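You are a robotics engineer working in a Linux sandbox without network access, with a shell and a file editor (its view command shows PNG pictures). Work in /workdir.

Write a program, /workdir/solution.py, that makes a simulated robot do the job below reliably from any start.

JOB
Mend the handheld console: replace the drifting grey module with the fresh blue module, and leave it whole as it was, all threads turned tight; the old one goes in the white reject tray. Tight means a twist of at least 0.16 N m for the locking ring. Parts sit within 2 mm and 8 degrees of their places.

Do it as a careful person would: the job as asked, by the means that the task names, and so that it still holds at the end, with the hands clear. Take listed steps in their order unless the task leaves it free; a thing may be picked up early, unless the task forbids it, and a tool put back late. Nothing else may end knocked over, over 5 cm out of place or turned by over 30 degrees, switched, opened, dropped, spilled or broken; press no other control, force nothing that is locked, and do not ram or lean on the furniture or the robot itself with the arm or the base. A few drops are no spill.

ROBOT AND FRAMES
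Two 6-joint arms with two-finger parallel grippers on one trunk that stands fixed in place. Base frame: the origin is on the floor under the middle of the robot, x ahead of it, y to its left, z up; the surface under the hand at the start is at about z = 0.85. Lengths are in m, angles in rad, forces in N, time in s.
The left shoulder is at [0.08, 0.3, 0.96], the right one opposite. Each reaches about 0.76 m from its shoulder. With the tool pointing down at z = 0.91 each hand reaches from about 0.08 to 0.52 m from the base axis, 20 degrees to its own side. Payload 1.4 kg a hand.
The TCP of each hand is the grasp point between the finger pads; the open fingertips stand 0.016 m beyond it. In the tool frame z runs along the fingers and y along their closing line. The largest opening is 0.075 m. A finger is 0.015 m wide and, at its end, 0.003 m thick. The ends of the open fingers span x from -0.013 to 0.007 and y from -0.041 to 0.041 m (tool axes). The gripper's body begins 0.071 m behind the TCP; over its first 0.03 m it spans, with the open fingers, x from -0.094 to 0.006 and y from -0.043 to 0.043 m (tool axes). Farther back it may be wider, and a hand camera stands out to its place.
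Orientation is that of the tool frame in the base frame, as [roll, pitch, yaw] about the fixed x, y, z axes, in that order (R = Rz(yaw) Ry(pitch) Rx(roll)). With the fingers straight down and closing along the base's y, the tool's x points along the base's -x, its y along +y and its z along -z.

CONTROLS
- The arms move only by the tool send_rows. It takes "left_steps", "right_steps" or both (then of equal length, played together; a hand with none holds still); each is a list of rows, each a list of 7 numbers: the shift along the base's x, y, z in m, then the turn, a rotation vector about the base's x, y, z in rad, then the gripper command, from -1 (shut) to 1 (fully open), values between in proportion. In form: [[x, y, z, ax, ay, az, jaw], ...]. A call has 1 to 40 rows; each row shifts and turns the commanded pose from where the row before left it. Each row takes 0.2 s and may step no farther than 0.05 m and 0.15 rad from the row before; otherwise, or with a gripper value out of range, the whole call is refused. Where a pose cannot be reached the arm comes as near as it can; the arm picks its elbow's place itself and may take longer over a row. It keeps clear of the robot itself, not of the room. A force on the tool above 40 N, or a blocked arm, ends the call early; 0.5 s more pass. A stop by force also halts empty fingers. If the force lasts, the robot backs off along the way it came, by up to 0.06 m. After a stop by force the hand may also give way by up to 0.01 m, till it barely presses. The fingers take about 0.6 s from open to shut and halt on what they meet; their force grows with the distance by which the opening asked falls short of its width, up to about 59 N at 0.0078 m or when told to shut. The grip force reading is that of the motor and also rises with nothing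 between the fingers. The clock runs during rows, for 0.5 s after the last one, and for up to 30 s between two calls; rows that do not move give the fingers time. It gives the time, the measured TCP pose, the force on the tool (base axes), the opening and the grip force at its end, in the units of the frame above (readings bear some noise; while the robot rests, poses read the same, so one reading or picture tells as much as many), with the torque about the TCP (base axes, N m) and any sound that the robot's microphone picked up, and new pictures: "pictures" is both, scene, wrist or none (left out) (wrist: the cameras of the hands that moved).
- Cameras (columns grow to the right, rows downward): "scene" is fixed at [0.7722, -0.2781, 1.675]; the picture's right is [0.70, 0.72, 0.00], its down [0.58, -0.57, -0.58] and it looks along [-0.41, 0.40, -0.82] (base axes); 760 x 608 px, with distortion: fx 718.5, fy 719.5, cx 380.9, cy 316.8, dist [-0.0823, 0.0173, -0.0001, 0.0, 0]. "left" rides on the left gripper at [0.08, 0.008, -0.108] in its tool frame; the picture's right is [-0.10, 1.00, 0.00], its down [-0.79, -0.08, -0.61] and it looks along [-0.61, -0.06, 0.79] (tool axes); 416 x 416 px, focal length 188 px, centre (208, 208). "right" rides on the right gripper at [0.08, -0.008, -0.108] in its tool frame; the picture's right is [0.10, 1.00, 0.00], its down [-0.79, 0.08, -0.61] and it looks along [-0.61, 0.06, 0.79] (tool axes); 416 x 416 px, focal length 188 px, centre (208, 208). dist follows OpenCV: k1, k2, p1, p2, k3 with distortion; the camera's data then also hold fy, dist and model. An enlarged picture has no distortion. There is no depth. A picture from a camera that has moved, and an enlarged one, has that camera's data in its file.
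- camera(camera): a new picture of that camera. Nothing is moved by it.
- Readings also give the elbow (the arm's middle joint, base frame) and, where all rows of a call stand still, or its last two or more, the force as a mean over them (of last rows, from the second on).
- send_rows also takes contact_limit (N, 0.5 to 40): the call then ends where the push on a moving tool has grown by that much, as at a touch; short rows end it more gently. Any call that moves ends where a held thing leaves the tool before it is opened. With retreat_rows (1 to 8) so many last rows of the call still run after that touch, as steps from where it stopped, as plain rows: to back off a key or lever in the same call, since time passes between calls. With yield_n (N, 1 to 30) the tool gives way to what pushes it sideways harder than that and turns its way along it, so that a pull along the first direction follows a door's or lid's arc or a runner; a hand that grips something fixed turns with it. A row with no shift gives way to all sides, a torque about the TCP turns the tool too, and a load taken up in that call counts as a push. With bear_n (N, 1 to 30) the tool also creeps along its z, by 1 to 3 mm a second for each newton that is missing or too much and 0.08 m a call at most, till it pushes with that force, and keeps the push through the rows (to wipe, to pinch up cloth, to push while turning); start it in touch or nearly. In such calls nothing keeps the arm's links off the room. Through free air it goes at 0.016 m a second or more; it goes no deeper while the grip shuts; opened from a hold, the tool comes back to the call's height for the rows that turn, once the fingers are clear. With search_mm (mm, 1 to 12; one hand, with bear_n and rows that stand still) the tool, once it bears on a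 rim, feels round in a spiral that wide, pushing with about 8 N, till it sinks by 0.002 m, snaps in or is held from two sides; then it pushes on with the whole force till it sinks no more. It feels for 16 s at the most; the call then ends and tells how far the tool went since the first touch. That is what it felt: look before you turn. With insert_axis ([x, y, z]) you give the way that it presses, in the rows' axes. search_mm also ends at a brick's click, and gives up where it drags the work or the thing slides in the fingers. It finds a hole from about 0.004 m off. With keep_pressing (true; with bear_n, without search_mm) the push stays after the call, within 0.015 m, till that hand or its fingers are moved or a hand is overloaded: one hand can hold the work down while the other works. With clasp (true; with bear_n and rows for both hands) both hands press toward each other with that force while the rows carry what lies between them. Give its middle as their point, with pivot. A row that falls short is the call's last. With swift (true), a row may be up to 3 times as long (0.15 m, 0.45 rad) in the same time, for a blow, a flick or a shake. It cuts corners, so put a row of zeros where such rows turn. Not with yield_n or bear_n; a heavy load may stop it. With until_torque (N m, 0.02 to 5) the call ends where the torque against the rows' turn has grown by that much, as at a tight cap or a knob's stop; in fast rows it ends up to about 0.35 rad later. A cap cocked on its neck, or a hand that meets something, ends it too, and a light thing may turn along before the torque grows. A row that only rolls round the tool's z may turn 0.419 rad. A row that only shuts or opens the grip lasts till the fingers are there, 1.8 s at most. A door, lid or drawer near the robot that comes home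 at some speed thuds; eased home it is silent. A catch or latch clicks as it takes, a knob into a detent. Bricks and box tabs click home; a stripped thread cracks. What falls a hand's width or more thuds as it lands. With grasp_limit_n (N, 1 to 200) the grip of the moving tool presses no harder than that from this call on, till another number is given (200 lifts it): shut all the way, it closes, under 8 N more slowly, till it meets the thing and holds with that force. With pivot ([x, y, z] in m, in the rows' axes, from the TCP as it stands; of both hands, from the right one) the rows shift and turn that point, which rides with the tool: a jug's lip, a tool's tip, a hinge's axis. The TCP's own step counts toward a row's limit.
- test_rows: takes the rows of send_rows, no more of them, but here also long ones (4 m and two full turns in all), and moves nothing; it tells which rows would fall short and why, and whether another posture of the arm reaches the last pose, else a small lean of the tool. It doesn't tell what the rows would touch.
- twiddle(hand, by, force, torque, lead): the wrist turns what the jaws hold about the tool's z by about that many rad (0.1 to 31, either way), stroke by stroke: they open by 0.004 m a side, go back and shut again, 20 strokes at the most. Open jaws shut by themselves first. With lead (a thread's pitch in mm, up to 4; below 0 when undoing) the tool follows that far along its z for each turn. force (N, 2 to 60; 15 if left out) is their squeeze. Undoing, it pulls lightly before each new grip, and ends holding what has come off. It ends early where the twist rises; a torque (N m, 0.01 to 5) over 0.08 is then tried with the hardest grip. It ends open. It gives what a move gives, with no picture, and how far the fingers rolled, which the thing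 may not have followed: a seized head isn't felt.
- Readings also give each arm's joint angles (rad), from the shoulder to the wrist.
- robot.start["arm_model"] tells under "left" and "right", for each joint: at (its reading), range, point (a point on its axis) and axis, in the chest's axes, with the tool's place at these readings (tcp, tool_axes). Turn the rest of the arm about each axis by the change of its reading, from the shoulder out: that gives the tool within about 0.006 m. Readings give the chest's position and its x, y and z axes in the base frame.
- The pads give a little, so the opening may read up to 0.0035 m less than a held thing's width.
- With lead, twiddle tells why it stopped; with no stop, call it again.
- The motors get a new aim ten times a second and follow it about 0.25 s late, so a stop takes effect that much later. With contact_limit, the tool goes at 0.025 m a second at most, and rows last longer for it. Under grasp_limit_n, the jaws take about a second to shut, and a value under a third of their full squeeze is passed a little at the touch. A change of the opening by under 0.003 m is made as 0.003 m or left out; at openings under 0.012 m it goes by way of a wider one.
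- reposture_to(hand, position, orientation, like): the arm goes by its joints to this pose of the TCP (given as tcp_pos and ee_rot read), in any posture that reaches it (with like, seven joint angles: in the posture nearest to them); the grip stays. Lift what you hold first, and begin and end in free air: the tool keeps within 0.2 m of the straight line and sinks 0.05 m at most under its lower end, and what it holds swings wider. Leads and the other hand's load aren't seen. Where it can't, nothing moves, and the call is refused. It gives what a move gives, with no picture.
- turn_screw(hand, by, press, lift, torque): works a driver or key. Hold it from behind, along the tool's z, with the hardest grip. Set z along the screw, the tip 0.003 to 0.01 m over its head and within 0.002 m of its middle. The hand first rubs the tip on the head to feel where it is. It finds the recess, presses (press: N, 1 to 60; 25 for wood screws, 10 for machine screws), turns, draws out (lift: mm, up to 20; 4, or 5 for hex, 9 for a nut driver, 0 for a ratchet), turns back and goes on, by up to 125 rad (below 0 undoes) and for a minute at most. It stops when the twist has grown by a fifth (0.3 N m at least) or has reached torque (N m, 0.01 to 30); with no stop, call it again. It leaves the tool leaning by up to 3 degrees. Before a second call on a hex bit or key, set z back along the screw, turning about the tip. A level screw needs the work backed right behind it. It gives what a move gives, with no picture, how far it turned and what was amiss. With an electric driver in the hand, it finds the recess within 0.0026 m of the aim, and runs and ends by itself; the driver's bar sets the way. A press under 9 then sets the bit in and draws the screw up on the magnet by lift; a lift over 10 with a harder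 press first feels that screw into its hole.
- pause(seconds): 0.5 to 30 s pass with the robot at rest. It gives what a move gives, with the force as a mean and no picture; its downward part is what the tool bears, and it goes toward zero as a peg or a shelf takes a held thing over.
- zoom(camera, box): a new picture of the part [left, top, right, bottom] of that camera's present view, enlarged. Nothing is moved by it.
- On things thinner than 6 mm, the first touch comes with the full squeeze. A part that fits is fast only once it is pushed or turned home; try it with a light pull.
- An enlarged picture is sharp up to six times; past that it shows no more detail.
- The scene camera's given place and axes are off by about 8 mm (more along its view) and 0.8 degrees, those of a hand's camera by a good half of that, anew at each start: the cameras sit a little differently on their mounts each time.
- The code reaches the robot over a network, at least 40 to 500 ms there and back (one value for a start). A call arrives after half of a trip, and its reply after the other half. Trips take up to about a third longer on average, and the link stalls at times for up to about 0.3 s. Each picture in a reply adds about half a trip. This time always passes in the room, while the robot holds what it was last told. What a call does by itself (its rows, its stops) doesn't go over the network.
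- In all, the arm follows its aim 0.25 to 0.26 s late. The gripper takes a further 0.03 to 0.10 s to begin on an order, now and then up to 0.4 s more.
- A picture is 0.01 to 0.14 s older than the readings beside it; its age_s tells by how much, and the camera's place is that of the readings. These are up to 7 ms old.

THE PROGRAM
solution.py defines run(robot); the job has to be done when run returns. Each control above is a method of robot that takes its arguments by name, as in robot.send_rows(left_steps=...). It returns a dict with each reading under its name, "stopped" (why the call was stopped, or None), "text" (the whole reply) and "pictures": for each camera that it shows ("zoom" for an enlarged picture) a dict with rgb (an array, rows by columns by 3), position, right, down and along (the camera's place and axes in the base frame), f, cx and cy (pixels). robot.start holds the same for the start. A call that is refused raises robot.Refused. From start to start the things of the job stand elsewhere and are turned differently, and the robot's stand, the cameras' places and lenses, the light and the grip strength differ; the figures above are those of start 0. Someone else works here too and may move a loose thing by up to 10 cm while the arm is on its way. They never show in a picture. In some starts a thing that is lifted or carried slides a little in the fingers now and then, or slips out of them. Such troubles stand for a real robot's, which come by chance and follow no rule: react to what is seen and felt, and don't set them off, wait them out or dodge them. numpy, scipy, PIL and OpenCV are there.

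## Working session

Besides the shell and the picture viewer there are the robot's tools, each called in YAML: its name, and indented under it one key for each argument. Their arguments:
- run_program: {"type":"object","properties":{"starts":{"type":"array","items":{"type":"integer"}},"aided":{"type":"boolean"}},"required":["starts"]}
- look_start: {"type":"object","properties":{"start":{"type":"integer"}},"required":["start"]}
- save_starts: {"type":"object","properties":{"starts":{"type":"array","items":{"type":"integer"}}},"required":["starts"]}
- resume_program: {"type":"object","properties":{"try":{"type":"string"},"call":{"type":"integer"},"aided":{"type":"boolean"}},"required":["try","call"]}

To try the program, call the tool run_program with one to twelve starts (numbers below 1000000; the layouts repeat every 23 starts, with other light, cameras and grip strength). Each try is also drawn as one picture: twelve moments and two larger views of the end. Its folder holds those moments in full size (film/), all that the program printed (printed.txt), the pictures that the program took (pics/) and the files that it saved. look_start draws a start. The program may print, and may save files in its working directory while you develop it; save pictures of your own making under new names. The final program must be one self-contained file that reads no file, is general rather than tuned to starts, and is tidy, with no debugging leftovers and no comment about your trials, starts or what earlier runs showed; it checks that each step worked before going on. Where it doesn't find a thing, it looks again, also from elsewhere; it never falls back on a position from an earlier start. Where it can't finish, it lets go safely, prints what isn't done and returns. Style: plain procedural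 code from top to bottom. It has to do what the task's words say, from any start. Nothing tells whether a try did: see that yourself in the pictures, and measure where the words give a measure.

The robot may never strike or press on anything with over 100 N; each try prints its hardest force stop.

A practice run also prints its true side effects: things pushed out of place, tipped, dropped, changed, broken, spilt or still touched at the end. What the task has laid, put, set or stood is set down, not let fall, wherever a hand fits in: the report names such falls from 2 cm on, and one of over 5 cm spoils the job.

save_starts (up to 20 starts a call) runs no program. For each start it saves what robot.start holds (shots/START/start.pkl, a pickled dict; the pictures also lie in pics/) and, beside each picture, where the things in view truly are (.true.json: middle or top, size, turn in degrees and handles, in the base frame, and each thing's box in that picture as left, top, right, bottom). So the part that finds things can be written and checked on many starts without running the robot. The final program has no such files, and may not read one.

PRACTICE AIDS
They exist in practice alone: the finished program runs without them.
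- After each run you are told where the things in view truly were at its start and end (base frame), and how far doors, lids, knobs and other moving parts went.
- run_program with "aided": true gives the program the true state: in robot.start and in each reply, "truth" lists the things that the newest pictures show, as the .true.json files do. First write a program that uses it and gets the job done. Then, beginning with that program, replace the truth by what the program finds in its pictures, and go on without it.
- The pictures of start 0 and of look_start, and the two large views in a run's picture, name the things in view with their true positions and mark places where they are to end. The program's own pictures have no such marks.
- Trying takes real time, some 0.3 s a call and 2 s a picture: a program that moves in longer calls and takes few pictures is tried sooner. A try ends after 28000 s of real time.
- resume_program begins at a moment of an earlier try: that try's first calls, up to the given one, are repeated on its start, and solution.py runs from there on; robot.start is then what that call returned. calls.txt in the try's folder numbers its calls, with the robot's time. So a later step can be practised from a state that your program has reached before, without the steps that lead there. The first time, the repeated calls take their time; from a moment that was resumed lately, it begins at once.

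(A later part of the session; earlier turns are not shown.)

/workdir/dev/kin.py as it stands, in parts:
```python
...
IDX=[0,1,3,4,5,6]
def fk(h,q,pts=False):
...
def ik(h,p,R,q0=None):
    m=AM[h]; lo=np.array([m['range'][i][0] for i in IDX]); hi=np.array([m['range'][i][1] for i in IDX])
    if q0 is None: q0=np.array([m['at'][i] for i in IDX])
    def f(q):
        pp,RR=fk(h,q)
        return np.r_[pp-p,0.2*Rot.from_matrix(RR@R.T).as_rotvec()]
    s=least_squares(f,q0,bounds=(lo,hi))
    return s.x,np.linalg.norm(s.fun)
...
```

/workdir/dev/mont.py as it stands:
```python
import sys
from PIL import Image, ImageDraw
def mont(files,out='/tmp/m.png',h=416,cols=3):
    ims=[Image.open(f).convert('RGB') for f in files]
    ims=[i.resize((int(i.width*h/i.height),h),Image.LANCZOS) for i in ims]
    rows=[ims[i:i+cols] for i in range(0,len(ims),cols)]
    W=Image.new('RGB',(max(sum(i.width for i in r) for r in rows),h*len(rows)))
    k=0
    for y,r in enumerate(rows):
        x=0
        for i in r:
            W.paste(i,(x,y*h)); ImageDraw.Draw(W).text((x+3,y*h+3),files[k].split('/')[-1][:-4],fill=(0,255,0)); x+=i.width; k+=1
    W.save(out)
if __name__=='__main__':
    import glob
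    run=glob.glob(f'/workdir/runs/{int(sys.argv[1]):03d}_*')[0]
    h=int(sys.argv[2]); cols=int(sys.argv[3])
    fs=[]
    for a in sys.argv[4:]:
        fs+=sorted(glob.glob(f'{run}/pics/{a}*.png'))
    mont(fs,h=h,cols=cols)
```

```bash
cd /workdir; head -50 runs/007_start0/printed.txt | cut -c1-220; python3 - <<'E'
import pickle,numpy as np
from scipy.spatial.transform import Rotation as Rot
L=pickle.load(open('runs/007_start0/log.pkl','rb'))
for tag,r in L[:36]:
    if 'cmd' in r:
        p,R=r['cmd']; Rm=Rot.from_euler('xyz',r['left_ee_rot']).as_matrix()
        print(((r['left_tcp_pos']-p)*1000).round(1),Rot.from_matrix(Rm@R.T).as_rotvec(degrees=True).round(1),r['left_joint angles'],[ (t['centre'],t['yaw']) for t in r.get('truth',[]) if t['name']=='handheld console'])
E
```

```text
mv t=1.4 p [0.395  0.3026 0.9293] e [ 0.32  0.8  -0.09] F [-0.36, -0.22, -1.84] T [0.03, 0.0, 0.01] w 0.075 g 0.0 
mv t=3.7 p [0.3988 0.1231 0.9334] e [-0.04 -0.8  -0.38] F [-4.82, 2.05, -1.46] T [-0.03, -0.01, -0.04] w 0.075 g 0.0 
mv t=5.2 p [0.4362 0.1204 0.9191] e [4.61 2.3  0.06] F [-11.4, 4.0, -2.4] T [-0.12, -0.16, 0.07] w 0.049 g 0.0 
     >> left hand out of reach, approached as far as the arm can: row 2 (row 2: joint 4 at its end (1 is at the shoulder); short by 0.005 m and 0.017 rad)
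mv t=7.6 p [0.4026 0.1263 0.9217] e [-10.26   1.08  28.1 ] F [4.59, -1.73, 0.65] T [0.08, 0.02, 0.0] w 0.0189 g 0.0 
mv t=9.9 p [0.3991 0.1198 0.9286] e [ 3.26  2.45 57.06] F [-4.1, 2.17, -1.18] T [-0.04, 0.01, -0.02] w 0.0747 g 0.1 
mv t=11.9 p [0.4323 0.1198 0.9286] e [ 3.58 -3.25 79.77] F [-2.73, 1.25, -0.58] T [-0.02, 0.03, 0.0] w 0.0747 g 0.1 
mv t=14.1 p [0.4241 0.1122 0.9172] e [-4.06  0.51 57.31] F [3.24, -1.65, 0.4] T [0.05, 0.02, 0.02] w 0.0487 g 0.1 
mv t=16.2 p [0.4088 0.1158 0.9225] e [-3.74 -0.49 29.2 ] F [-3.56, 1.82, -0.9] T [-0.04, -0.01, 0.02] w 0.0186 g 0.0 
mv t=18.0 p [0.4316 0.102  0.9269] e [3.43 1.21 4.07] F [-9.2, 4.0, -4.5] T [-0.1, -0.03, 0.07] w 0.075 g 0.0 
     >> left hand out of reach, approached as far as the arm can: row 4 (row 4: joint 4 at its end (1 is at the shoulder); short by 0.004 m and 0.07 rad)
mv t=20.1 p [0.4013 0.1313 0.9119] e [  4.65   7.73 -24.55] F [4.45, -1.79, 0.89] T [-0.01, 0.02, 0.01] w 0.075 g 0.0 
mv t=22.5 p [0.4241 0.1055 0.9107] e [ -8.15  -0.58 -53.07] F [3.41, -1.62, 0.36] T [0.06, -0.03, 0.0] w 0.049 g 0.0 
mv t=24.8 p [0.4151 0.1059 0.914 ] e [ -1.24  -4.28 -81.19] F [5.92, -3.77, -1.48] T [-0.02, 0.08, 0.03] w 0.0183 g 58.5 stopped in row 6 (left hand): the held thing left the tool; the commanded pose is now the measured 
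     >> stopped in row 6 (left hand): the held thing left the tool; the commanded pose is now the measured one
mv t=27.2 p [0.3949 0.1194 0.9218] e [  -4.07   12.99 -109.04] F [-2.5, 2.01, -0.42] T [-0.05, 0.0, 0.04] w 0.075 g 0.0 
mv t=29.6 p [0.4309 0.1302 0.915 ] e [  2.4    1.97 -81.56] F [-0.47, 0.09, 0.4] T [-0.08, 0.01, -0.03] w 0.075 g 0.1 
mv t=31.7 p [0.4272 0.1159 0.917 ] e [ -2.79   5.61 -51.17] F [-9.8, 4.3, -2.0] T [-0.1, -0.16, -0.06] w 0.049 g 0.0 
     >> left hand out of reach, approached as far as the arm can: row 5 (row 5: joint 4 at its end (1 is at the shoulder); short by 0.004 m and 0.14 rad)
mv t=34.3 p [0.4218 0.1389 0.9136] e [ -4.49   1.64 -10.98] F [1.33, -0.68, -0.21] T [0.01, -0.04, 0.01] w 0.0189 g 0.1 
mv t=36.0 p [0.4345 0.1067 0.9185] e [ -1.61   3.9  -11.02] F [-7.01, 3.23, -2.14] T [-0.1, -0.09, -0.03] w 0.075 g 0.0 
mv t=37.6 p [0.4135 0.1205 0.907 ] e [  1.12  -0.68 -10.51] F [5.39, -2.15, 0.35] T [-0.02, 0.01, 0.01] w 0.075 g 0.0 
mv t=38.9 p [0.4135 0.1207 0.9068] e [  1.23  -0.75 -10.51] F [-0.72, 0.51, -1.35] T [-0.03, -0.02, 0.0] w 0.075 g 0.0 
mv t=40.1 p [0.4146 0.1208 0.9078] e [  1.1   -0.91 -10.51] F [-3.63, 2.03, -1.84] T [-0.05, -0.04, -0.02] w 0.075 g 0.0 
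mv t=41.4 p [0.4176 0.1201 0.9106] e [  0.88  -1.52 -10.39] F [-4.65, 2.17, -1.41] T [-0.04, -0.01, 0.03] w 0.075 g 0.0 
mv t=42.6 p [0.4185 0.1198 0.9124] e [  0.86  -1.69 -10.39] F [-4.6, 1.97, -1.05] T [-0.01, -0.03, 0.04] w 0.075 g 0.1 
mv t=43.9 p [0.4207 0.1194 0.9127] e [  0.85  -1.81 -10.39] F [-6.5, 2.59, -1.26] T [-0.04, 0.0, 0.04] w 0.075 g 0.0 
mv t=45.1 p [0.422  0.119  0.9118] e [  0.85  -1.81 -10.39] F [-3.7, 1.25, -0.57] T [-0.05, 0.0, 0.07] w 0.075 g 0.1 
mv t=46.4 p [0.4223 0.119  0.9118] e [  0.85  -1.81 -10.39] F [1.49, -0.87, 0.71] T [-0.03, 0.0, 0.04] w 0.075 g 0.1 
mv t=47.7 p [0.4203 0.1193 0.9104] e [  1.    -1.36 -10.39] F [4.12, -2.09, 1.1] T [-0.01, 0.02, 0.06] w 0.075 g 0.0 
mv t=48.9 p [0.4176 0.1205 0.907 ] e [  1.11  -0.79 -10.45] F [3.66, -2.03, 0.51] T [-0.01, 0.0, 0.02] w 0.075 g 0.0 
mv t=50.2 p [0.4166 0.1205 0.9064] e [  1.23  -0.75 -10.51] F [5.71, -2.6, 0.63] T [-0.05, 0.05, -0.01] w 0.075 g 0.1 
mv t=51.4 p [0.4151 0.1208 0.9061] e [  1.24  -0.63 -10.57] F [5.76, -2.34, 0.78] T [-0.03, 0.01, 0.01] w 0.075 g 0.1 
mv t=52.7 p [0.4135 0.1211 0.9057] e [  1.24  -0.63 -10.57] F [5.11, -2.35, 0.61] T [-0.04, 0.05, 0.0] w 0.075 g 0.0 
mv t=53.9 p [0.4127 0.1214 0.9058] e [  1.24  -0.63 -10.57] F [6.15, -2.46, 0.91] T [0.0, 0.06, 0.01] w 0.075 g 0.0 
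mv t=55.2 p [0.4109 0.1218 0.9059] e [  1.23  -0.75 -10.57] F [5.14, -2.14, 0.62] T [0.0, 0.08, -0.02] w 0.075 g 0.0 
mv t=56.5 p [0.4102 0.1214 0.9061] e [  1.24  -0.69 -10.68] F [5.6, -2.6, 0.59] T [-0.02, 0.05, -0.02] w 0.075 g 0.0 
mv t=57.7 p [0.4076 0.1216 0.906 ] e [  1.24  -0.63 -10.68] F [4.92, -1.84, 0.45] T [-0.03, 0.04, -0.03] w 0.075 g 0.1 
mv t=59.0 p [0.4068 0.1214 0.9058] e [  1.24  -0.69 -10.68] F [4.88, -1.74, 0.52] T [-0.02, 0.07, -0.02] w 0.075 g 0.1 
mv t=60.2 p [0.4052 0.1217 0.9062] e [  1.24  -0.63 -10.68] F [4.71, -1.92, 0.5] T [0.01, 0.04, -0.06] w 0.075 g 0.2 
mv t=61.5 p [0.4051 0.1219 0.9062] e [  1.24  -0.63 -10.68] F [-1.14, 0.61, -1.1] T [-0.04, -0.04, -0.03] w 0.075 g 0.0 
mv t=62.7 p [0.406  0.1219 0.9072] e [  1.1   -0.91 -10.62] F [-0.88, 0.82, -0.61] T [0.0, 0.03, 0.01] w 0.075 g 0.0 
mv t=64.0 p [0.4077 0.1214 0.9086] e [  1.02  -1.19 -10.57] F [-3.52, 1.73, -1.15] T [0.0, -0.03, -0.01] w 0.075 g 0.0 
mv t=65.2 p [0.4092 0.121  0.9102] e [  0.99  -1.48 -10.62] F [-3.97, 1.99, -1.35] T [-0.04, 0.02, 0.01] w 0.075 g 0.0 
mv t=66.5 p [0.4121 0.1199 0.9133] e [  0.84  -1.86 -10.5 ] F [-5.5, 2.05, -1.44] T [0.01, -0.01, 0.04] w 0.075 g 0.0 
mv t=67.7 p [0.4129 0.1204 0.9125] e [  0.85  -1.81 -10.5 ] F [-5.27, 2.34, -1.35] T [-0.03, -0.02, 0.02] w 0.075 g 0.1 
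mv t=69.0 p [0.413  0.1204 0.9125] e [  0.85  -1.81 -10.5 ] F [-4.27, 2.13, -0.72] T [-0.06, -0.03, 0.04] w 0.075 g 0.1 
mv t=70.2 p [0.4133 0.1209 0.9124] e [  0.84  -1.86 -10.39] F [-2.36, 0.79, -0.13] T [-0.02, 0.02, 0.02] w 0.075 g 0.1 
mv t=71.5 p [0.414  0.1218 0.9126] e [  0.84  -1.86 -10.39] F [-0.06, -0.16, 0.54] T [-0.01, 0.01, 0.04] w 0.075 g 0.2 
mv t=72.8 p [0.4143 0.124  0.912 ] e [  0.85  -1.81 -10.39] F [0.95, -1.12, 0.86] T [0.02, 0.02, 0.03] w 0.075 g 0.0 
[-2.7  0.7 -6.2] [ 0.3  0.8 -0.1] [-0.005, 0.438, 0.0, 1.492, 1.225, 1.576, -0.007] [([0.42, 0.02, 0.873], -90.0)]
[-1.9 -0.4  2.8] [-0.6 -0.2 -0.4] [0.436, 0.59, 0.0, 1.243, 1.297, 1.578, 0.429] [([0.42, 0.02, 0.873], -90.0)]
[-1.2 -3.2  3.1] [-1.4 -2.   0. ] [0.424, 0.878, 0.0, 0.822, 1.511, 1.627, 0.426] [([0.42, 0.02, 0.873], -90.0)]
[-4.4  0.8 -3. ] [ 0.6 -0.5 -0.4] [0.318, 0.48, 0.0, 1.482, 1.1, 1.41, 0.817] [([0.42, 0.02, 0.873], -90.0)]
[-5.9  2.   2.2] [-0.3 -1.2 -0.2] [0.377, 0.539, 0.0, 1.346, 1.326, 1.574, 1.374] [([0.42, 0.02, 0.873], -90.0)]
[-6.9  1.4  2.2] [ 0.3 -0.6 -0.4] [0.377, 0.55, 0.0, 1.314, 1.304, 1.644, 1.77] [([0.42, 0.02, 0.873], -90.0)]
[-4.8  0.2 -3.8] [ 1.  -0.5  0.1] [0.351, 0.538, 0.0, 1.398, 1.161, 1.518, 1.353] [([0.42, 0.02, 0.873], -90.0)]
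[-5.5  1.9  1.4] [-0.5 -0.8  0.6] [0.379, 0.55, 0.0, 1.351, 1.196, 1.524, 0.89] [([0.42, 0.02, 0.873], -90.0)]
[-4.   1.9  0.9] [-2.6 -2.6  4. ] [0.454, 0.86, 0.0, 0.817, 1.511, 1.614, 0.527] [([0.42, 0.02, 0.873], -90.0)]
[-8.3  5.2 -5. ] [-1.7 -0.   4.1] [0.473, 0.792, 0.0, 1.03, 1.471, 1.614, 0.045] [([0.42, 0.02, 0.873], -90.0)]
[-7.8  5.3 -6.1] [-1.2  1.7  4.1] [0.482, 0.737, 0.0, 1.087, 1.306, 1.435, -0.445] [([0.42, 0.02, 0.873], -90.0)]
[ -8.1   3.  -12.8] [-1.7  3.3  4.6] [0.571, 0.586, 0.0, 1.318, 1.173, 1.543, -0.846] [([0.404, 0.016, 0.874], -93.0)]
[-9.3  3.2 -9. ] [0.5 2.6 5.3] [0.609, 0.679, 0.0, 1.175, 1.491, 1.578, -1.3] [([0.404, 0.016, 0.873], -93.0)]
[-8.9  1.2 -8.4] [-1.9  2.5  4.4] [0.532, 0.684, 0.0, 1.173, 1.309, 1.614, -0.894] [([0.404, 0.016, 0.873], -93.0)]
[ -4.2   8.3 -10.8] [ -1.8  -3.1 -11. ] [0.487, 0.869, 0.0, 0.85, 1.513, 1.52, -0.41] [([0.404, 0.016, 0.873], -93.0)]
[ -7.4  10.8 -17.9] [  1.1  -1.8 -10.9] [0.365, 0.693, 0.0, 1.162, 1.295, 1.489, 0.175] [([0.403, 0.016, 0.873], -93.0)]
[ -3.8   9.7 -13.1] [ -1.   -3.4 -10.9] [0.433, 0.899, 0.0, 0.789, 1.508, 1.522, 0.237] [([0.403, 0.016, 0.873], -93.0)]
[ -6.5   9.5 -17. ] [  1.1  -0.7 -10.5] [0.45, 0.681, 0.0, 1.199, 1.257, 1.595, 0.265] [([0.403, 0.016, 0.873], -93.0)]
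[ -8.    9.7 -17.2] [  1.2  -0.7 -10.5] [0.45, 0.681, 0.0, 1.199, 1.257, 1.595, 0.265] [([0.403, 0.016, 0.873], -93.0)]
```

```bash
cd /workdir; cat >> dev/kin.py <<'E'
def jac(h,q):
    p,R=fk(h,q); J=np.zeros((6,6))
    for i in range(6):
        d=np.zeros(6); d[i]=1e-6
        p2,R2=fk(h,q+d)
        J[:3,i]=(p2-p)/1e-6; J[3:,i]=Rot.from_matrix(R2@R.T).as_rotvec()/1e-6
    return J
E
cat > dev/a1.py <<'E'
import sys; sys.path.insert(0,'dev')
from kin import *
import matplotlib; matplotlib.use('Agg'); import matplotlib.pyplot as plt
L=pickle.load(open('runs/007_start0/log.pkl','rb'))
D=[r for t,r in L if 'cmd' in r][17:]
Q=[];QC=[];TAU=[]
for r in D:
    q0=np.array(r['left_joint angles'])[IDX]
    Rm=Rot.from_euler('xyz',r['left_ee_rot']).as_matrix()
    q,_=ik('left',np.array(r['left_tcp_pos']),Rm,q0)
    p,R=r['cmd']
    qc,_=ik('left',p+[-0.0065,0.0095,-0.0155],Rot.from_euler('z',-10.5,degrees=True).as_matrix()@R,q0)
    J=jac('left',q)
    TAU.append(-J.T@np.r_[r['left_mean force'],r['left_ft_torque']]); Q.append(q); QC.append(qc)
Q,QC,TAU=map(np.array,(Q,QC,TAU))
f,a=plt.subplots(6,2,figsize=(15,12),gridspec_kw={'width_ratios':[3,1]})
for i in range(6):
    a[i,0].plot(Q[:,i],'.-'); a[i,0].plot(QC[:,i],'.-'); a[i,1].plot((QC-Q)[:,i],TAU[:,i],'.')
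    print(i,np.polyfit((QC-Q)[:,i],TAU[:,i],1))
plt.tight_layout(); plt.savefig('/tmp/p.png',dpi=80)
E
python3 dev/a1.py
```

```text
Traceback (most recent call last):
  File "/workdir/dev/a1.py", line 3, in <module>
    import matplotlib; matplotlib.use('Agg'); import matplotlib.pyplot as plt
    ^^^^^^^^^^^^^^^^^
ModuleNotFoundError: No module named 'matplotlib'
```

```bash
cd /workdir; pip list 2>/dev/null | head -30; cat > dev/plot.py <<'E'
import numpy as np, cv2
COL=[(200,60,0),(0,120,255),(0,160,0),(0,0,220),(160,0,160),(0,160,160),(90,90,90)]
def panel(series,w=900,h=160,line=True,title=''):
    im=np.full((h,w,3),255,np.uint8)
    xs=np.concatenate([s[0] for s in series]); ys=np.concatenate([s[1] for s in series])
    x0,x1,y0,y1=xs.min(),xs.max(),ys.min(),ys.max()
    x1+=1e-12;y1+=1e-12
    f=lambda x,y:np.c_[55+(x-x0)/(x1-x0)*(w-65),h-15-(y-y0)/(y1-y0)*(h-25)].round().astype(np.int32)
    if y0<0<y1: cv2.polylines(im,[f(np.array([x0,x1]),np.zeros(2))],False,(200,200,200))
    if x0<0<x1: cv2.polylines(im,[f(np.zeros(2),np.array([y0,y1]))],False,(200,200,200))
    for k,(x,y) in enumerate(series):
        P=f(np.array(x,float),np.array(y,float))
        if line: cv2.polylines(im,[P],False,COL[k%7],1,cv2.LINE_AA)
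        for p in P: cv2.circle(im,tuple(map(int,p)),2,COL[k%7],-1)
    for t,p in (('%.4g'%y1,(0,12)),('%.4g'%y0,(0,h-15)),('%.4g'%x0,(55,h-2)),('%.4g'%x1,(w-60,h-2)),(title,(w//2,12))): cv2.putText(im,t,p,0,0.4,(0,0,0))
    return im
E
python3 - <<'E'
s=open('/workdir/dev/a1.py').read()
s=s.replace("import matplotlib; matplotlib.use('Agg'); import matplotlib.pyplot as plt","from plot import *")
s=s[:s.index('f,a=')]+'''
n=np.arange(len(Q))
for i in range(6): print(i,np.polyfit((QC-Q)[:,i],TAU[:,i],1))
cv2.imwrite('/tmp/p.png',np.vstack([np.hstack([panel([(n,Q[:,i]),(n,QC[:,i])]),panel([((QC-Q)[:,i],TAU[:,i])],300,line=False)]) for i in range(6)]))
'''
open('/workdir/dev/a1.py','w').write(s)
E
python3 dev/a1.py
```

```text
0 [31.1381  0.3007]
1 [-30.298    0.4361]
2 [88.6316  1.8601]
3 [-67.6481   1.3015]
4 [0.3114 0.0202]
5 [8.143  0.0622]
```

View /tmp/p.png

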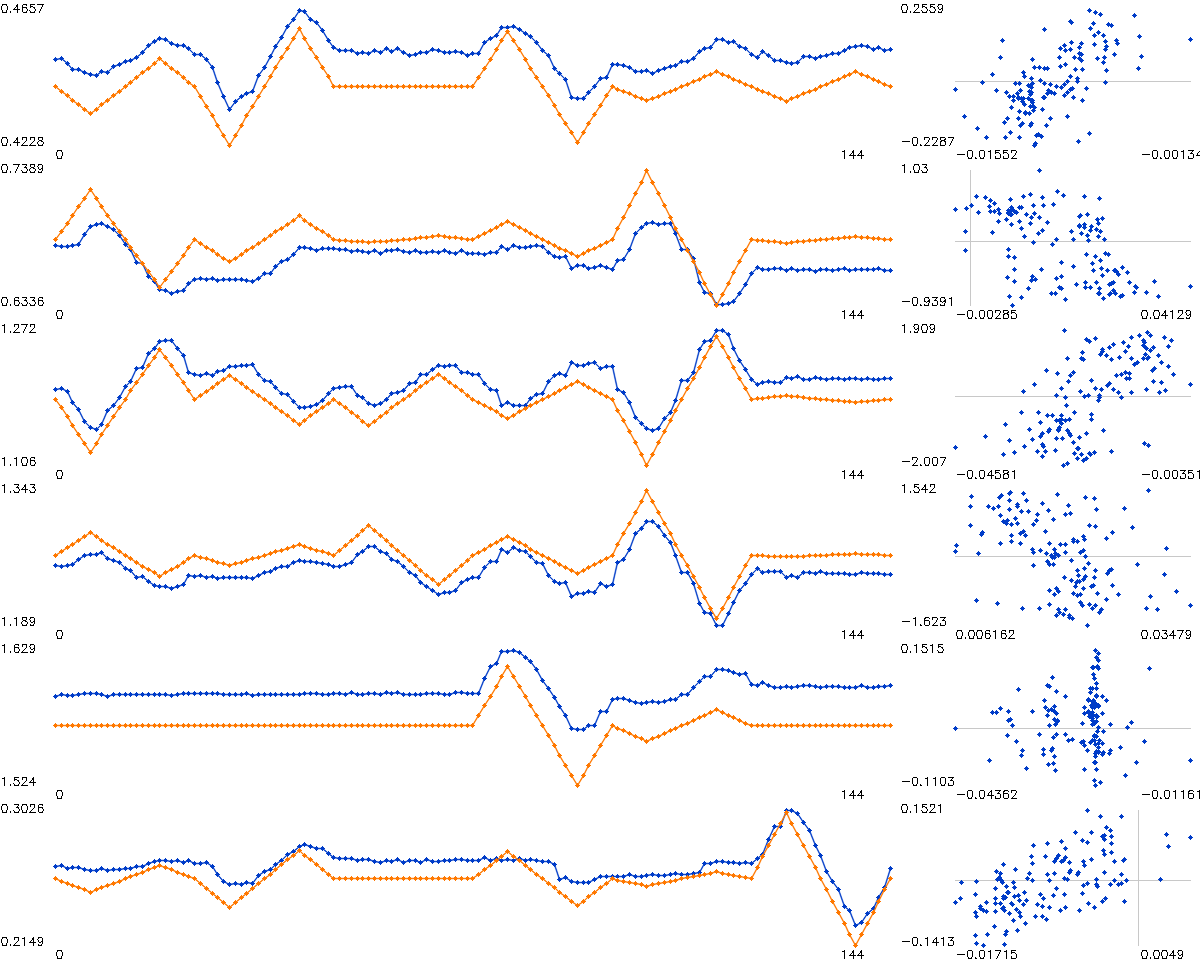

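```bash
cd /workdir; cat > dev/base0.py <<'E'
import numpy as np, pickle, os
from scipy.spatial.transform import Rotation as Rot
np.set_printoptions(precision=4,suppress=True,linewidth=160)
S={'jaw':{'left':1.0,'right':1.0},'play':{'left':np.zeros(6),'right':np.zeros(6)},'cmd':{}}
LOG=[]
IDX=[0,1,3,4,5,6]
K=np.array([80,80,80,10,10,10.])
W=np.array([.003,.012,.012,.008,.008,.005])
def Rof(r,h): return Rot.from_euler('xyz',r[h+'_ee_rot']).as_matrix()
def rv(R): return Rot.from_matrix(R).as_rotvec()
def rm(v): return Rot.from_rotvec(v).as_matrix()
def down(yaw=0.0): return Rot.from_euler('z',yaw).as_matrix()@np.diag([-1.,1,-1])
def jawof(w): return float(np.clip(w/0.075*2-1,-1,1))
def fk(h,q):
    m=S['AM'][h]; R=np.eye(3); t=np.zeros(3); A=[];P=[]
    for i,qi in zip(IDX,q):
        a=np.array(m['axis'][i]); a=a/np.linalg.norm(a); p=np.array(m['point'][i])
        A.append(R@a); P.append(R@p+t)
        Ri=rm(a*(qi-m['at'][i])); t=t+R@(p-Ri@p); R=R@Ri
    u,s,vt=np.linalg.svd(np.array(m['tool_axes']).T)
    p=R@np.array(m['tcp'])+t
    J=np.array([np.r_[np.cross(a,p-o),a] for a,o in zip(A,P)]).T
    return p+S['CH'],R@u@vt,J
def ik(h,p,R,q):
    q=np.array(q,float)
    for i in range(30):
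        pp,RR,J=fk(h,q); e=np.r_[p-pp,rv(R@RR.T)]
        if np.abs(e).max()<1e-6: break
        d=np.linalg.solve(J.T@J+1e-6*np.eye(6),J.T@e); q+=d/max(1,np.abs(d).max()/0.3)
    return q
def qof(r,h): return ik(h,np.array(r[h+'_tcp_pos']),Rof(r,h),np.array(r[h+'_joint angles'])[IDX])
def show(r,h,tag=''):
    e=Rot.from_matrix(Rof(r,h)@down().T).as_rotvec(degrees=True)
    print(tag,h[0],'t=%.1f'%r['clock'],'p',np.array(r[h+'_tcp_pos']),'e',e.round(2),'F',r.get(h+'_mean force',r[h+'_ft_force']),'T',r[h+'_ft_torque'],'w',r[h+'_gripper_width'],'g',r[h+'_finger_force'])
    known=('clock','left_','right_','chest','left joints','right joints')
    for l in r['text'].split('\n'):
        if not l.startswith(known): print('     >>',l)
def keep(r,tag):
    LOG.append((tag,{k:v for k,v in r.items()}))
    return r
def rows(robot,h,steps,tag='',**kw):
    q0=qof(S['r'],h); p,R=S['cmd'][h]; qc0=ik(h,p,R,q0)
    r=robot.send_rows(**{h+'_steps':[[float(v) for v in s] for s in steps]},**kw)
    for s in steps: p=p+s[:3]; R=rm(s[3:6])@R
    if r['stopped'] or 'out of reach' in r['text'] or 'bear_n' in kw: p,R=np.array(r[h+'_tcp_pos']),Rof(r,h)
    S['cmd'][h]=(p,R); q=qof(r,h)
    S['play'][h]=np.where(np.abs(q-q0)>0.002,np.sign(q-q0)*W,np.clip(S['play'][h]+ik(h,p,R,q)-qc0-(q-q0),-W,W))
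    r['cmd']=dict(S['cmd'])
    S['r']=r; S['jaw'][h]=steps[-1][6]; show(r,h,tag); keep(r,tag)
    return r
def shift(robot,h,d,v=(0,0,0),jaw=None,step=0.03,still=1,tag='',**kw):
    d=np.array(d,float); v=np.array(v,float)
    if jaw is None: jaw=S['jaw'][h]
    n=int(max(1,np.ceil(np.linalg.norm(d)/step-1e-9),np.ceil(np.linalg.norm(v)/0.14)))
    return rows(robot,h,[np.r_[d/n,v/n,jaw]]*n+[np.r_[np.zeros(6),jaw]]*still,tag,**kw)
def jstep(robot,h,dq,**kw):
    p,R=S['cmd'][h]; qc=ik(h,p,R,qof(S['r'],h))
    p2,R2,_=fk(h,qc+dq)
    return shift(robot,h,p2-p,rv(R2@R.T),**kw)
def goto(robot,h,p,R=None,it=2,**kw):
    if R is None: R=Rof(S['r'],h)
    for i in range(it):
        q=qof(S['r'],h); qt=ik(h,np.array(p),R,q); e=qt-q
        if qt[3]>1.5: print('   j4',qt[3])
        r=jstep(robot,h,e+np.where(np.abs(e)>0.0007,np.sign(e)*W*0.9-S['play'][h],0),**kw)
    return r
def push(robot,h,F,**kw):
    p,R,J=fk(h,qof(S['r'],h)); F=np.array(F,float)
    return jstep(robot,h,J.T@np.r_[F,np.cross(R[:,2]*0.016,F)]/K,step=0.005,still=2,**kw)
def grip(robot,h,w,n=2,tag='grip',**kw):
    return rows(robot,h,[np.r_[np.zeros(6),jawof(w)]]*n,tag,**kw)
def zoom(robot,cam,c,half,tag='zoom'):
    r=robot.zoom(camera=cam,box=[int(c[0]-half),int(c[1]-half),int(c[0]+half),int(c[1]+half)])
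    r['of']=cam
    return keep(r,tag)
def proj(pic,P):
    d=np.array(P)-pic['position']
    return np.array([pic['cx']+pic['f']*d@pic['right']/(d@pic['along']),pic['cy']+pic['f']*d@pic['down']/(d@pic['along'])])
def truth(r,name):
    for t in r.get('truth',[]):
        if t['name']==name and 'centre' in t: return t
def tr(r,names=('module','cap','ring','cover','console')):
    for t in r.get('truth',[]):
        if any(n in t['name'] for n in names) and 'joystick' not in t['name'] and 'new' not in t['name']: print('   T',t['name'],t['centre'],t['yaw'],t['tilt'],t['foot_top_z'])
def begin(robot):
    S['r']=robot.start; keep(robot.start,'start')
    st=robot.start if 'arm_model' in robot.start else pickle.load(open('/workdir/shots/0/start.pkl','rb'))
    S['AM']=st['arm_model']; S['CH']=np.array(st['chest position'])
    for h in ('left','right'):
        S['jaw'][h]=jawof(robot.start[h+'_gripper_width']) if robot.start[h+'_finger_force']<3 else -1.0
        S['cmd'][h]=(np.array(robot.start[h+'_tcp_pos']),Rof(robot.start,h))
def dump():
    pickle.dump(LOG,open('log.pkl','wb'))
def holdR(az,lean,roll=0):
    return rm([0,0,az])@rm([0,-lean,0])@down(roll)
E
cat > dev/e1.py <<'E'
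def run(robot):
    begin(robot)
    sc=robot.start['pictures']['scene']
    cap=np.array([0.432,0.111,0.89])
    R=holdR(np.radians(45),np.radians(20),np.radians(-40))
    tip=np.array([0.425,-0.005,0.867])
    goto(robot,'right',[0.38,-0.25,0.95],down(),it=1,jaw=-1)
    goto(robot,'right',tip-R[:,2]*0.016+[0,0,0.05],R,it=1)
    goto(robot,'right',tip-R[:,2]*0.016+[0,0,0.012],R,it=2)
    for z in (0.008,0.005,0.002,-0.001):
        r=goto(robot,'right',tip-R[:,2]*0.016+[0,0,z],R,it=1,pictures='wrist')
    for i in range(4):
        r=push(robot,'right',[0,0,-5],pictures='wrist'); tr(r,['handheld'])
    goto(robot,'left',[0.398,0.30,0.94],down(),it=1)
    goto(robot,'left',[0.432,0.111,0.93],down(),jaw=jawof(0.04),it=2)
    r=goto(robot,'left',[0.432,0.113,0.904],down(),it=3)
    grip(robot,'left',0,grasp_limit_n=40)
    for i in range(8):
        r=shift(robot,'left',[0,0,0.004],still=2); show(r,'right','   R')
    r=shift(robot,'left',[0,0,0.01],still=2,pictures='both'); tr(r)
    zoom(robot,'left',(208,190),50)
    keep(robot.camera(camera='right'),'cam')
    dump()
E
cat dev/base0.py dev/e1.py > solution.py
```

```text
(no output)
```

run_program:
  starts: [0]
  aided: true

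```text
start 0: the program ran to its end; ended at 41 s after 30 calls; force stops 0; side effects: handheld is still touched; handheld thumb is still touched; picture: runs/008_start0/film.png
truly, at the start (base frame, m): fresh blue module middle [0.521, 0.292, 0.861], turned 77.0 degrees; console grip cover middle [0.42, 0.111, 0.874], turned -90.0 degrees; console thumb cap middle [0.432, 0.111, 0.887], turned -90.0 degrees; white reject tray top [0.41, -0.185, 0.854], turned -90.0 degrees; spares tray middle [0.41, 0.225, 0.853], turned -90.0 degrees; white reject tray middle [0.41, -0.185, 0.853], turned -90.0 degrees; rubber stamp middle [0.615, 0.335, 0.889], turned -90.0 degrees; board brush middle [0.595, -0.2, 0.867], turned -10.0 degrees; repair ticket middle [0.587, 0.45, 0.85], turned -90.0 degrees; sponge middle [0.6, 0.17, 0.866]; handheld console middle [0.42, 0.02, 0.873], turned -90.0 degrees; ink pad middle [0.7, 0.445, 0.858], turned -90.0 degrees; flux-stained main board middle [0.613, -0.05, 0.854], turned -90.0 degrees; scrap tray middle [0.72, 0.25, 0.867], turned -90.0 degrees; worn joystick module middle [0.723, 0.272, 0.863], turned -90.0 degrees; new joystick module middle [0.696, 0.16, 0.863], turned -90.0 degrees
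truly, at the end (base frame, m): fresh blue module middle [0.521, 0.292, 0.861], turned 77.0 degrees; locking ring middle [0.432, 0.111, 0.872], turned -90.0 degrees; console grip cover middle [0.42, 0.112, 0.874], turned -90.0 degrees; console thumb cap middle [0.431, 0.113, 0.935], turned -92.0 degrees; drifting grey module middle [0.432, 0.11, 0.875], turned -90.0 degrees; white reject tray top [0.41, -0.185, 0.854], turned -90.0 degrees; handheld console middle [0.42, 0.02, 0.873], turned -90.0 degrees; spares tray middle [0.41, 0.225, 0.853], turned -90.0 degrees; white reject tray middle [0.41, -0.185, 0.853], turned -90.0 degrees; flux-stained main board middle [0.613, -0.05, 0.854], turned -90.0 degrees; sponge middle [0.6, 0.17, 0.866]; board tray middle [0.655, -0.05, 0.856], turned -90.0 degrees; board brush middle [0.595, -0.2, 0.867], turned -10.0 degrees; unsoldered main board middle [0.701, -0.05, 0.854], turned -90.0 degrees; new joystick module middle [0.696, 0.122, 0.863], turned -90.0 degrees; new joystick module middle [0.696, 0.084, 0.863], turned -90.0 degrees
 0.02] w 0.0189 g 34.7
     >> heard: pop
 l t=30.7 p [0.4305 0.1094 0.9042] e [-1.01  0.29 -0.09] F [-1.41, -0.14, -1.41] T [0.02, -0.02, -0.04] w 0.0189 g 35.7
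   R r t=30.7 p [ 0.418  -0.0095  0.8817] e [ 13.22 -14.58   4.95] F [-1.48, -1.22, 22.82] T [0.01, 0.03, 0.01] w 0.0 g 42.7
 l t=31.9 p [0.43   0.1096 0.9065] e [-0.89  0.4  -0.09] F [-2.21, 0.94, -1.68] T [-0.05, -0.04, -0.02] w 0.0189 g 34.8
   R r t=31.9 p [ 0.418  -0.0095  0.8817] e [ 13.22 -14.58   4.95] F [-1.46, -1.16, 22.74] T [0.01, 0.01, -0.01] w 0.0 g 42.4
 l t=33.2 p [0.4298 0.1099 0.9125] e [-0.89  0.4  -0.09] F [-2.58, 1.37, -1.83] T [-0.05, 0.0, 0.0] w 0.0189 g 35.1
   R r t=33.2 p [ 0.418  -0.0095  0.8817] e [ 13.22 -14.58   4.95] F [-1.47, -1.54, 22.46] T [0.02, 0.04, -0.02] w 0.0 g 43.0
 l t=34.5 p [0.4294 0.1097 0.9163] e [-0.89  0.52 -0.09] F [-3.19, 1.26, -1.62] T [-0.07, 0.0, -0.06] w 0.0189 g 35.1
   R r t=34.5 p [ 0.418  -0.0095  0.8817] e [ 13.22 -14.58   4.95] F [-1.62, -1.21, 22.48] T [0.0, 0.04, 0.03] w 0.0 g 43.1
 l t=35.7 p [0.4294 0.1099 0.9211] e [-0.89  0.4  -0.09] F [-4.92, 1.8, -2.34] T [-0.08, 0.0, -0.01] w 0.0189 g 35.2
   R r t=35.7 p [ 0.418  -0.0094  0.8817] e [ 13.22 -14.58   4.95] F [-1.42, -1.15, 22.22] T [0.01, 0.05, 0.0] w 0.0 g 42.3
 l t=37.0 p [0.4296 0.11   0.9247] e [-0.89  0.4  -0.09] F [-3.51, 1.83, -2.04] T [-0.03, -0.02, -0.01] w 0.0189 g 34.4
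   R r t=37.0 p [ 0.418  -0.0095  0.8817] e [ 13.22 -14.58   4.95] F [-1.62, -1.5, 22.45] T [0.01, 0.04, -0.02] w 0.0 g 42.5
 l t=38.2 p [0.4296 0.1101 0.9295] e [-1.01  0.29 -0.09] F [-3.84, 1.5, -1.67] T [-0.06, 0.0, 0.0] w 0.0189 g 35.0
   R r t=38.2 p [ 0.418  -0.0094  0.8817] e [ 13.22 -14.58   4.95] F [-1.02, -0.97, 23.08] T [0.01, 0.03, 0.02] w 0.0 g 42.8
 l t=39.5 p [0.4298 0.1103 0.9348] e [-1.01  0.12 -0.09] F [-3.9, 1.54, -1.64] T [-0.07, 0.01, 0.04] w 0.0189 g 34.8
   R r t=39.5 p [ 0.418  -0.0094  0.8817] e [ 13.22 -14.58   4.95] F [-1.25, -1.04, 22.72] T [0.03, 0.06, 0.01] w 0.0 g 42.8
 l t=40.8 p [0.4297 0.1103 0.9485] e [-1.18 -0.29 -0.09] F [-5.77, 2.6, -2.12] T [-0.07, 0.01, 0.02] w 0.0189 g 35.3
   T fresh blue module [0.521, 0.292, 0.861] 77.0 0 [0.85, 0.872]
   T locking ring [0.432, 0.111, 0.872] -90.0 0 [0.864, 0.88]
   T console grip cover [0.42, 0.112, 0.874] -90.0 0 [0.864, 0.884]
   T console thumb cap [0.431, 0.113, 0.935] -92.0 7 [0.925, 0.946]
   T drifting grey module [0.432, 0.11, 0.875] -90.0 0 [0.864, 0.886]
   T handheld console [0.42, 0.02, 0.873] -90.0 0 [0.85, 0.896]
```

```bash
cd /workdir; head -29 runs/008_start0/printed.txt | cut -c1-200; ls runs/008_start0/pics/*.png | xargs -n1 basename | tr '\n' ' '; python3 dev/mont.py 8 416 3 028_scene 029_zoom 030_right
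```

```text
 r t=1.4 p [ 0.3782 -0.249   0.9506] e [0.03 0.   0.03] F [1.1, -0.8, -1.6] T [0.04, -0.03, -0.01] w 0.0 g 42.3
 r t=4.1 p [ 0.4235 -0.0082  0.9329] e [ 14.08 -15.06   5.07] F [-4.2, -2.8, -1.2] T [-0.03, 0.02, 0.05] w 0.0 g 42.7
 r t=5.4 p [ 0.4207 -0.0122  0.8911] e [ 12.5  -14.41   4.56] F [0.2, -0.8, 1.2] T [-0.02, 0.07, 0.0] w 0.0 g 42.7
 r t=6.4 p [ 0.4195 -0.0082  0.8919] e [ 13.59 -14.31   5.2 ] F [3.2, 0.7, -0.2] T [-0.02, 0.01, 0.0] w 0.0 g 42.5
 r t=7.5 p [ 0.4228 -0.0096  0.8916] e [ 13.41 -15.01   4.63] F [6.9, 4.6, 0.9] T [-0.01, 0.03, 0.01] w 0.0 g 42.6
 r t=8.6 p [ 0.4203 -0.0067  0.8874] e [ 14.01 -14.8    5.37] F [2.1, 1.1, 4.0] T [-0.01, 0.04, -0.02] w 0.0 g 42.8
 r t=9.8 p [ 0.4221 -0.009   0.8871] e [ 13.71 -14.87   4.83] F [2.0, 2.2, 3.3] T [-0.04, 0.02, 0.02] w 0.0 g 42.5
 r t=10.9 p [ 0.421  -0.0077  0.8868] e [ 14.01 -15.25   4.97] F [2.4, 1.8, 6.6] T [-0.05, 0.04, 0.01] w 0.0 g 42.8
 r t=13.1 p [ 0.4209 -0.0083  0.8861] e [ 13.84 -15.14   4.99] F [0.76, 0.21, 10.38] T [-0.07, 0.08, 0.0] w 0.0 g 42.5
   T handheld console [0.42, 0.02, 0.873] -90.0 0 [0.85, 0.896]
 r t=15.2 p [ 0.4199 -0.0081  0.8847] e [ 13.66 -15.04   4.84] F [-3.82, -2.8, 12.64] T [0.03, -0.01, 0.0] w 0.0 g 42.8
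   T handheld console [0.42, 0.02, 0.873] -90.0 0 [0.85, 0.896]
 r t=17.3 p [ 0.4195 -0.0085  0.8839] e [ 13.56 -14.98   4.93] F [-2.35, -2.36, 17.58] T [0.04, 0.01, 0.01] w 0.0 g 42.9
   T handheld console [0.42, 0.02, 0.873] -90.0 0 [0.85, 0.896]
 r t=19.5 p [ 0.4179 -0.0097  0.8817] e [ 13.22 -14.58   4.95] F [-1.16, -1.22, 22.77] T [0.03, 0.04, 0.01] w 0.0 g 43.0
   T handheld console [0.42, 0.02, 0.873] -90.0 0 [0.85, 0.896]
 l t=21.0 p [0.3986 0.2992 0.9401] e [ 0.03  0.23 -0.21] F [0.0, 0.6, -0.7] T [0.04, -0.02, -0.02] w 0.075 g 0.0
 l t=23.3 p [0.4307 0.1119 0.9307] e [-0.61 -0.29 -0.09] F [-7.7, 4.3, -2.4] T [-0.04, -0.05, -0.02] w 0.04 g 0.1
 l t=24.4 p [0.4336 0.1123 0.9309] e [0.49 0.23 0.38] F [-1.1, 1.3, -0.2] T [-0.04, 0.0, -0.06] w 0.04 g 0.1
 l t=25.4 p [0.4322 0.1143 0.9033] e [-0.38 -0.23  0.09] F [5.2, -2.2, 2.6] T [0.03, 0.01, 0.05] w 0.04 g 0.1
 l t=26.5 p [0.432  0.1136 0.9055] e [0.38 0.   0.03] F [-4.9, 3.0, -1.6] T [-0.03, -0.01, -0.01] w 0.04 g 0.1
 l t=27.6 p [0.432  0.1122 0.9029] e [-0.09  0.   -0.26] F [3.1, -0.9, 1.0] T [0.04, -0.03, 0.0] w 0.04 g 0.0
grip l t=29.4 p [0.4308 0.1093 0.9012] e [-1.01  0.29 -0.09] F [2.08, -1.18, 0.45] T [-0.02, -0.02, 0.02] w 0.0189 g 34.7
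     >> heard: pop
 l t=30.7 p [0.4305 0.1094 0.9042] e [-1.01  0.29 -0.09] F [-1.41, -0.14, -1.41] T [0.02, -0.02, -0.04] w 0.0189 g 35.7
   R r t=30.7 p [ 0.418  -0.0095  0.8817] e [ 13.22 -14.58   4.95] F [-1.48, -1.22, 22.82] T [0.01, 0.03, 0.01] w 0.0 g 42.7
 l t=31.9 p [0.43   0.1096 0.9065] e [-0.89  0.4  -0.09] F [-2.21, 0.94, -1.68] T [-0.05, -0.04, -0.02] w 0.0189 g 34.8
   R r t=31.9 p [ 0.418  -0.0095  0.8817] e [ 13.22 -14.58   4.95] F [-1.46, -1.16, 22.74] T [0.01, 0.01, -0.01] w 0.0 g 42.4
 l t=33.2 p [0.4298 0.1099 0.9125] e [-0.89  0.4  -0.09] F [-2.58, 1.37, -1.83] T [-0.05, 0.0, 0.0] w 0.0189 g 35.1
000_left.png 000_right.png 000_scene.png 006_right.png 007_right.png 008_right.png 009_right.png 011_right.png 012_right.png 013_right.png 015_right.png 035_left.png 035_scene.png 036_zoom.png 037_right.png Traceback (most recent call last):
  File "/workdir/dev/mont.py", line 21, in <module>
    mont(fs,h=h,cols=cols)
    ~~~~^^^^^^^^^^^^^^^^^^
  File "/workdir/dev/mont.py", line 7, in mont
    W=Image.new('RGB',(max(sum(i.width for i in r) for r in rows),h*len(rows)))
                       ~~~^^^^^^^^^^^^^^^^^^^^^^^^^^^^^^^^^^^^^^^
ValueError: max() iterable argument is empty
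```

View /tmp/m.png

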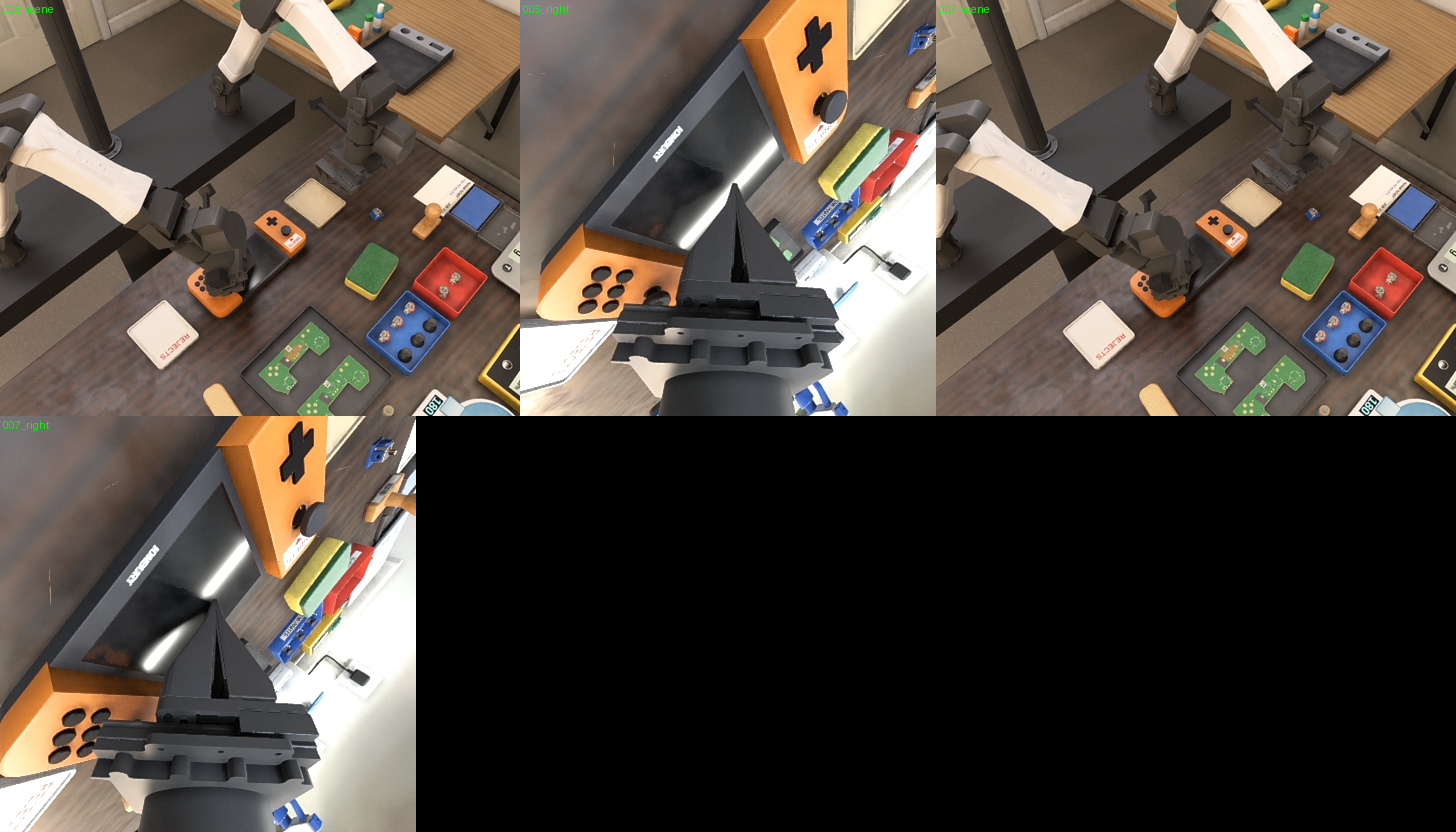

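```bash
cd /workdir; sed -i 's/np.sign(e)\*W\*0.9-S\[.play.\]\[h\]/0.6*(np.sign(e)*W-S["play"][h])/' dev/base0.py; cat > dev/e1.py <<'E'
def hold(robot):
    R=holdR(np.radians(45),np.radians(20),np.radians(-40))
    tip=np.array([0.425,-0.005,0.867])
    goto(robot,'right',[0.38,-0.25,0.95],down(),it=1,jaw=-1)
    goto(robot,'right',tip-R[:,2]*0.016+[0,0,0.05],R,it=1)
    goto(robot,'right',tip-R[:,2]*0.016+[0,0,0.008],R,it=2)
    r=goto(robot,'right',tip-R[:,2]*0.016+[0,0,0.002],R,it=1)
    r=push(robot,'right',[0,0,-20])
def run(robot):
    begin(robot)
    sc=robot.start['pictures']['scene']
    cap=np.array([0.432,0.111,0.89])
    hold(robot)
    L='left'
    goto(robot,L,[0.398,0.30,0.94],down(),it=1)
    goto(robot,L,[0.432,0.111,0.93],down(),jaw=jawof(0.04),it=1)
    r=goto(robot,L,[0.432,0.109,0.904],down(),it=3)
    zoom(robot,L,(208,190),40)
    grip(robot,L,0,grasp_limit_n=20)
    zoom(robot,L,(208,190),40)
    for i in range(4):
        r=shift(robot,L,[0,0,0.004],still=2)
    r=shift(robot,L,[0,0,0.015],still=2,pictures='wrist'); tr(r,['cap'])
    zoom(robot,L,(208,190),40)
    goto(robot,L,[0.39,0.25,0.93],down(),it=1)
    r=goto(robot,L,[0.39,0.25,0.882],down(),it=2,pictures='wrist'); tr(r,['cap'])
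    r=goto(robot,L,[0.39,0.25,0.877],down(),it=2,pictures='wrist'); tr(r,['cap'])
    grip(robot,L,0.04)
    r=goto(robot,L,[0.39,0.25,0.90],down(),it=1,pictures='wrist'); tr(r,['cap'])
    zoom(robot,L,(208,175),35)
    goto(robot,L,[0.39,0.25,0.93],down(),it=1,jaw=1)
    goto(robot,L,[0.42,0.109,0.93],down(),it=1)
    r=goto(robot,L,[0.42,0.109,0.888],down(),it=3)
    zoom(robot,L,(208,170),100)
    grip(robot,L,0,grasp_limit_n=40)
    zoom(robot,L,(208,170),100)
    for i in range(8):
        r=shift(robot,L,[0,0,0.003],still=2)
    r=shift(robot,L,[0,0,0.03],still=2,pictures='wrist'); tr(r)
    goto(robot,L,[0.40,0.36,0.94],down(),it=1)
    r=goto(robot,L,[0.40,0.36,0.878],down(),it=2,pictures='wrist'); tr(r,['cover'])
    r=goto(robot,L,[0.40,0.36,0.874],down(),it=2,pictures='wrist'); tr(r,['cover'])
    grip(robot,L,0.075)
    r=goto(robot,L,[0.40,0.36,0.94],down(),it=1,pictures='both'); tr(r)
    zoom(robot,'scene',proj(sc,cap-[0,0,0.02]),50)
    r=goto(robot,L,[0.425,0.111,0.93],down(),it=1,pictures='wrist'); tr(r)
    zoom(robot,L,(208,175),45)
    r=keep(robot.camera(camera='right'),'cam')
    zoom(robot,'right',np.clip(proj(r['pictures']['right'],cap-[0,0,0.02]),50,366),50)
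    dump()
E
cat dev/base0.py dev/e1.py > solution.py
```

```text
(no output)
```

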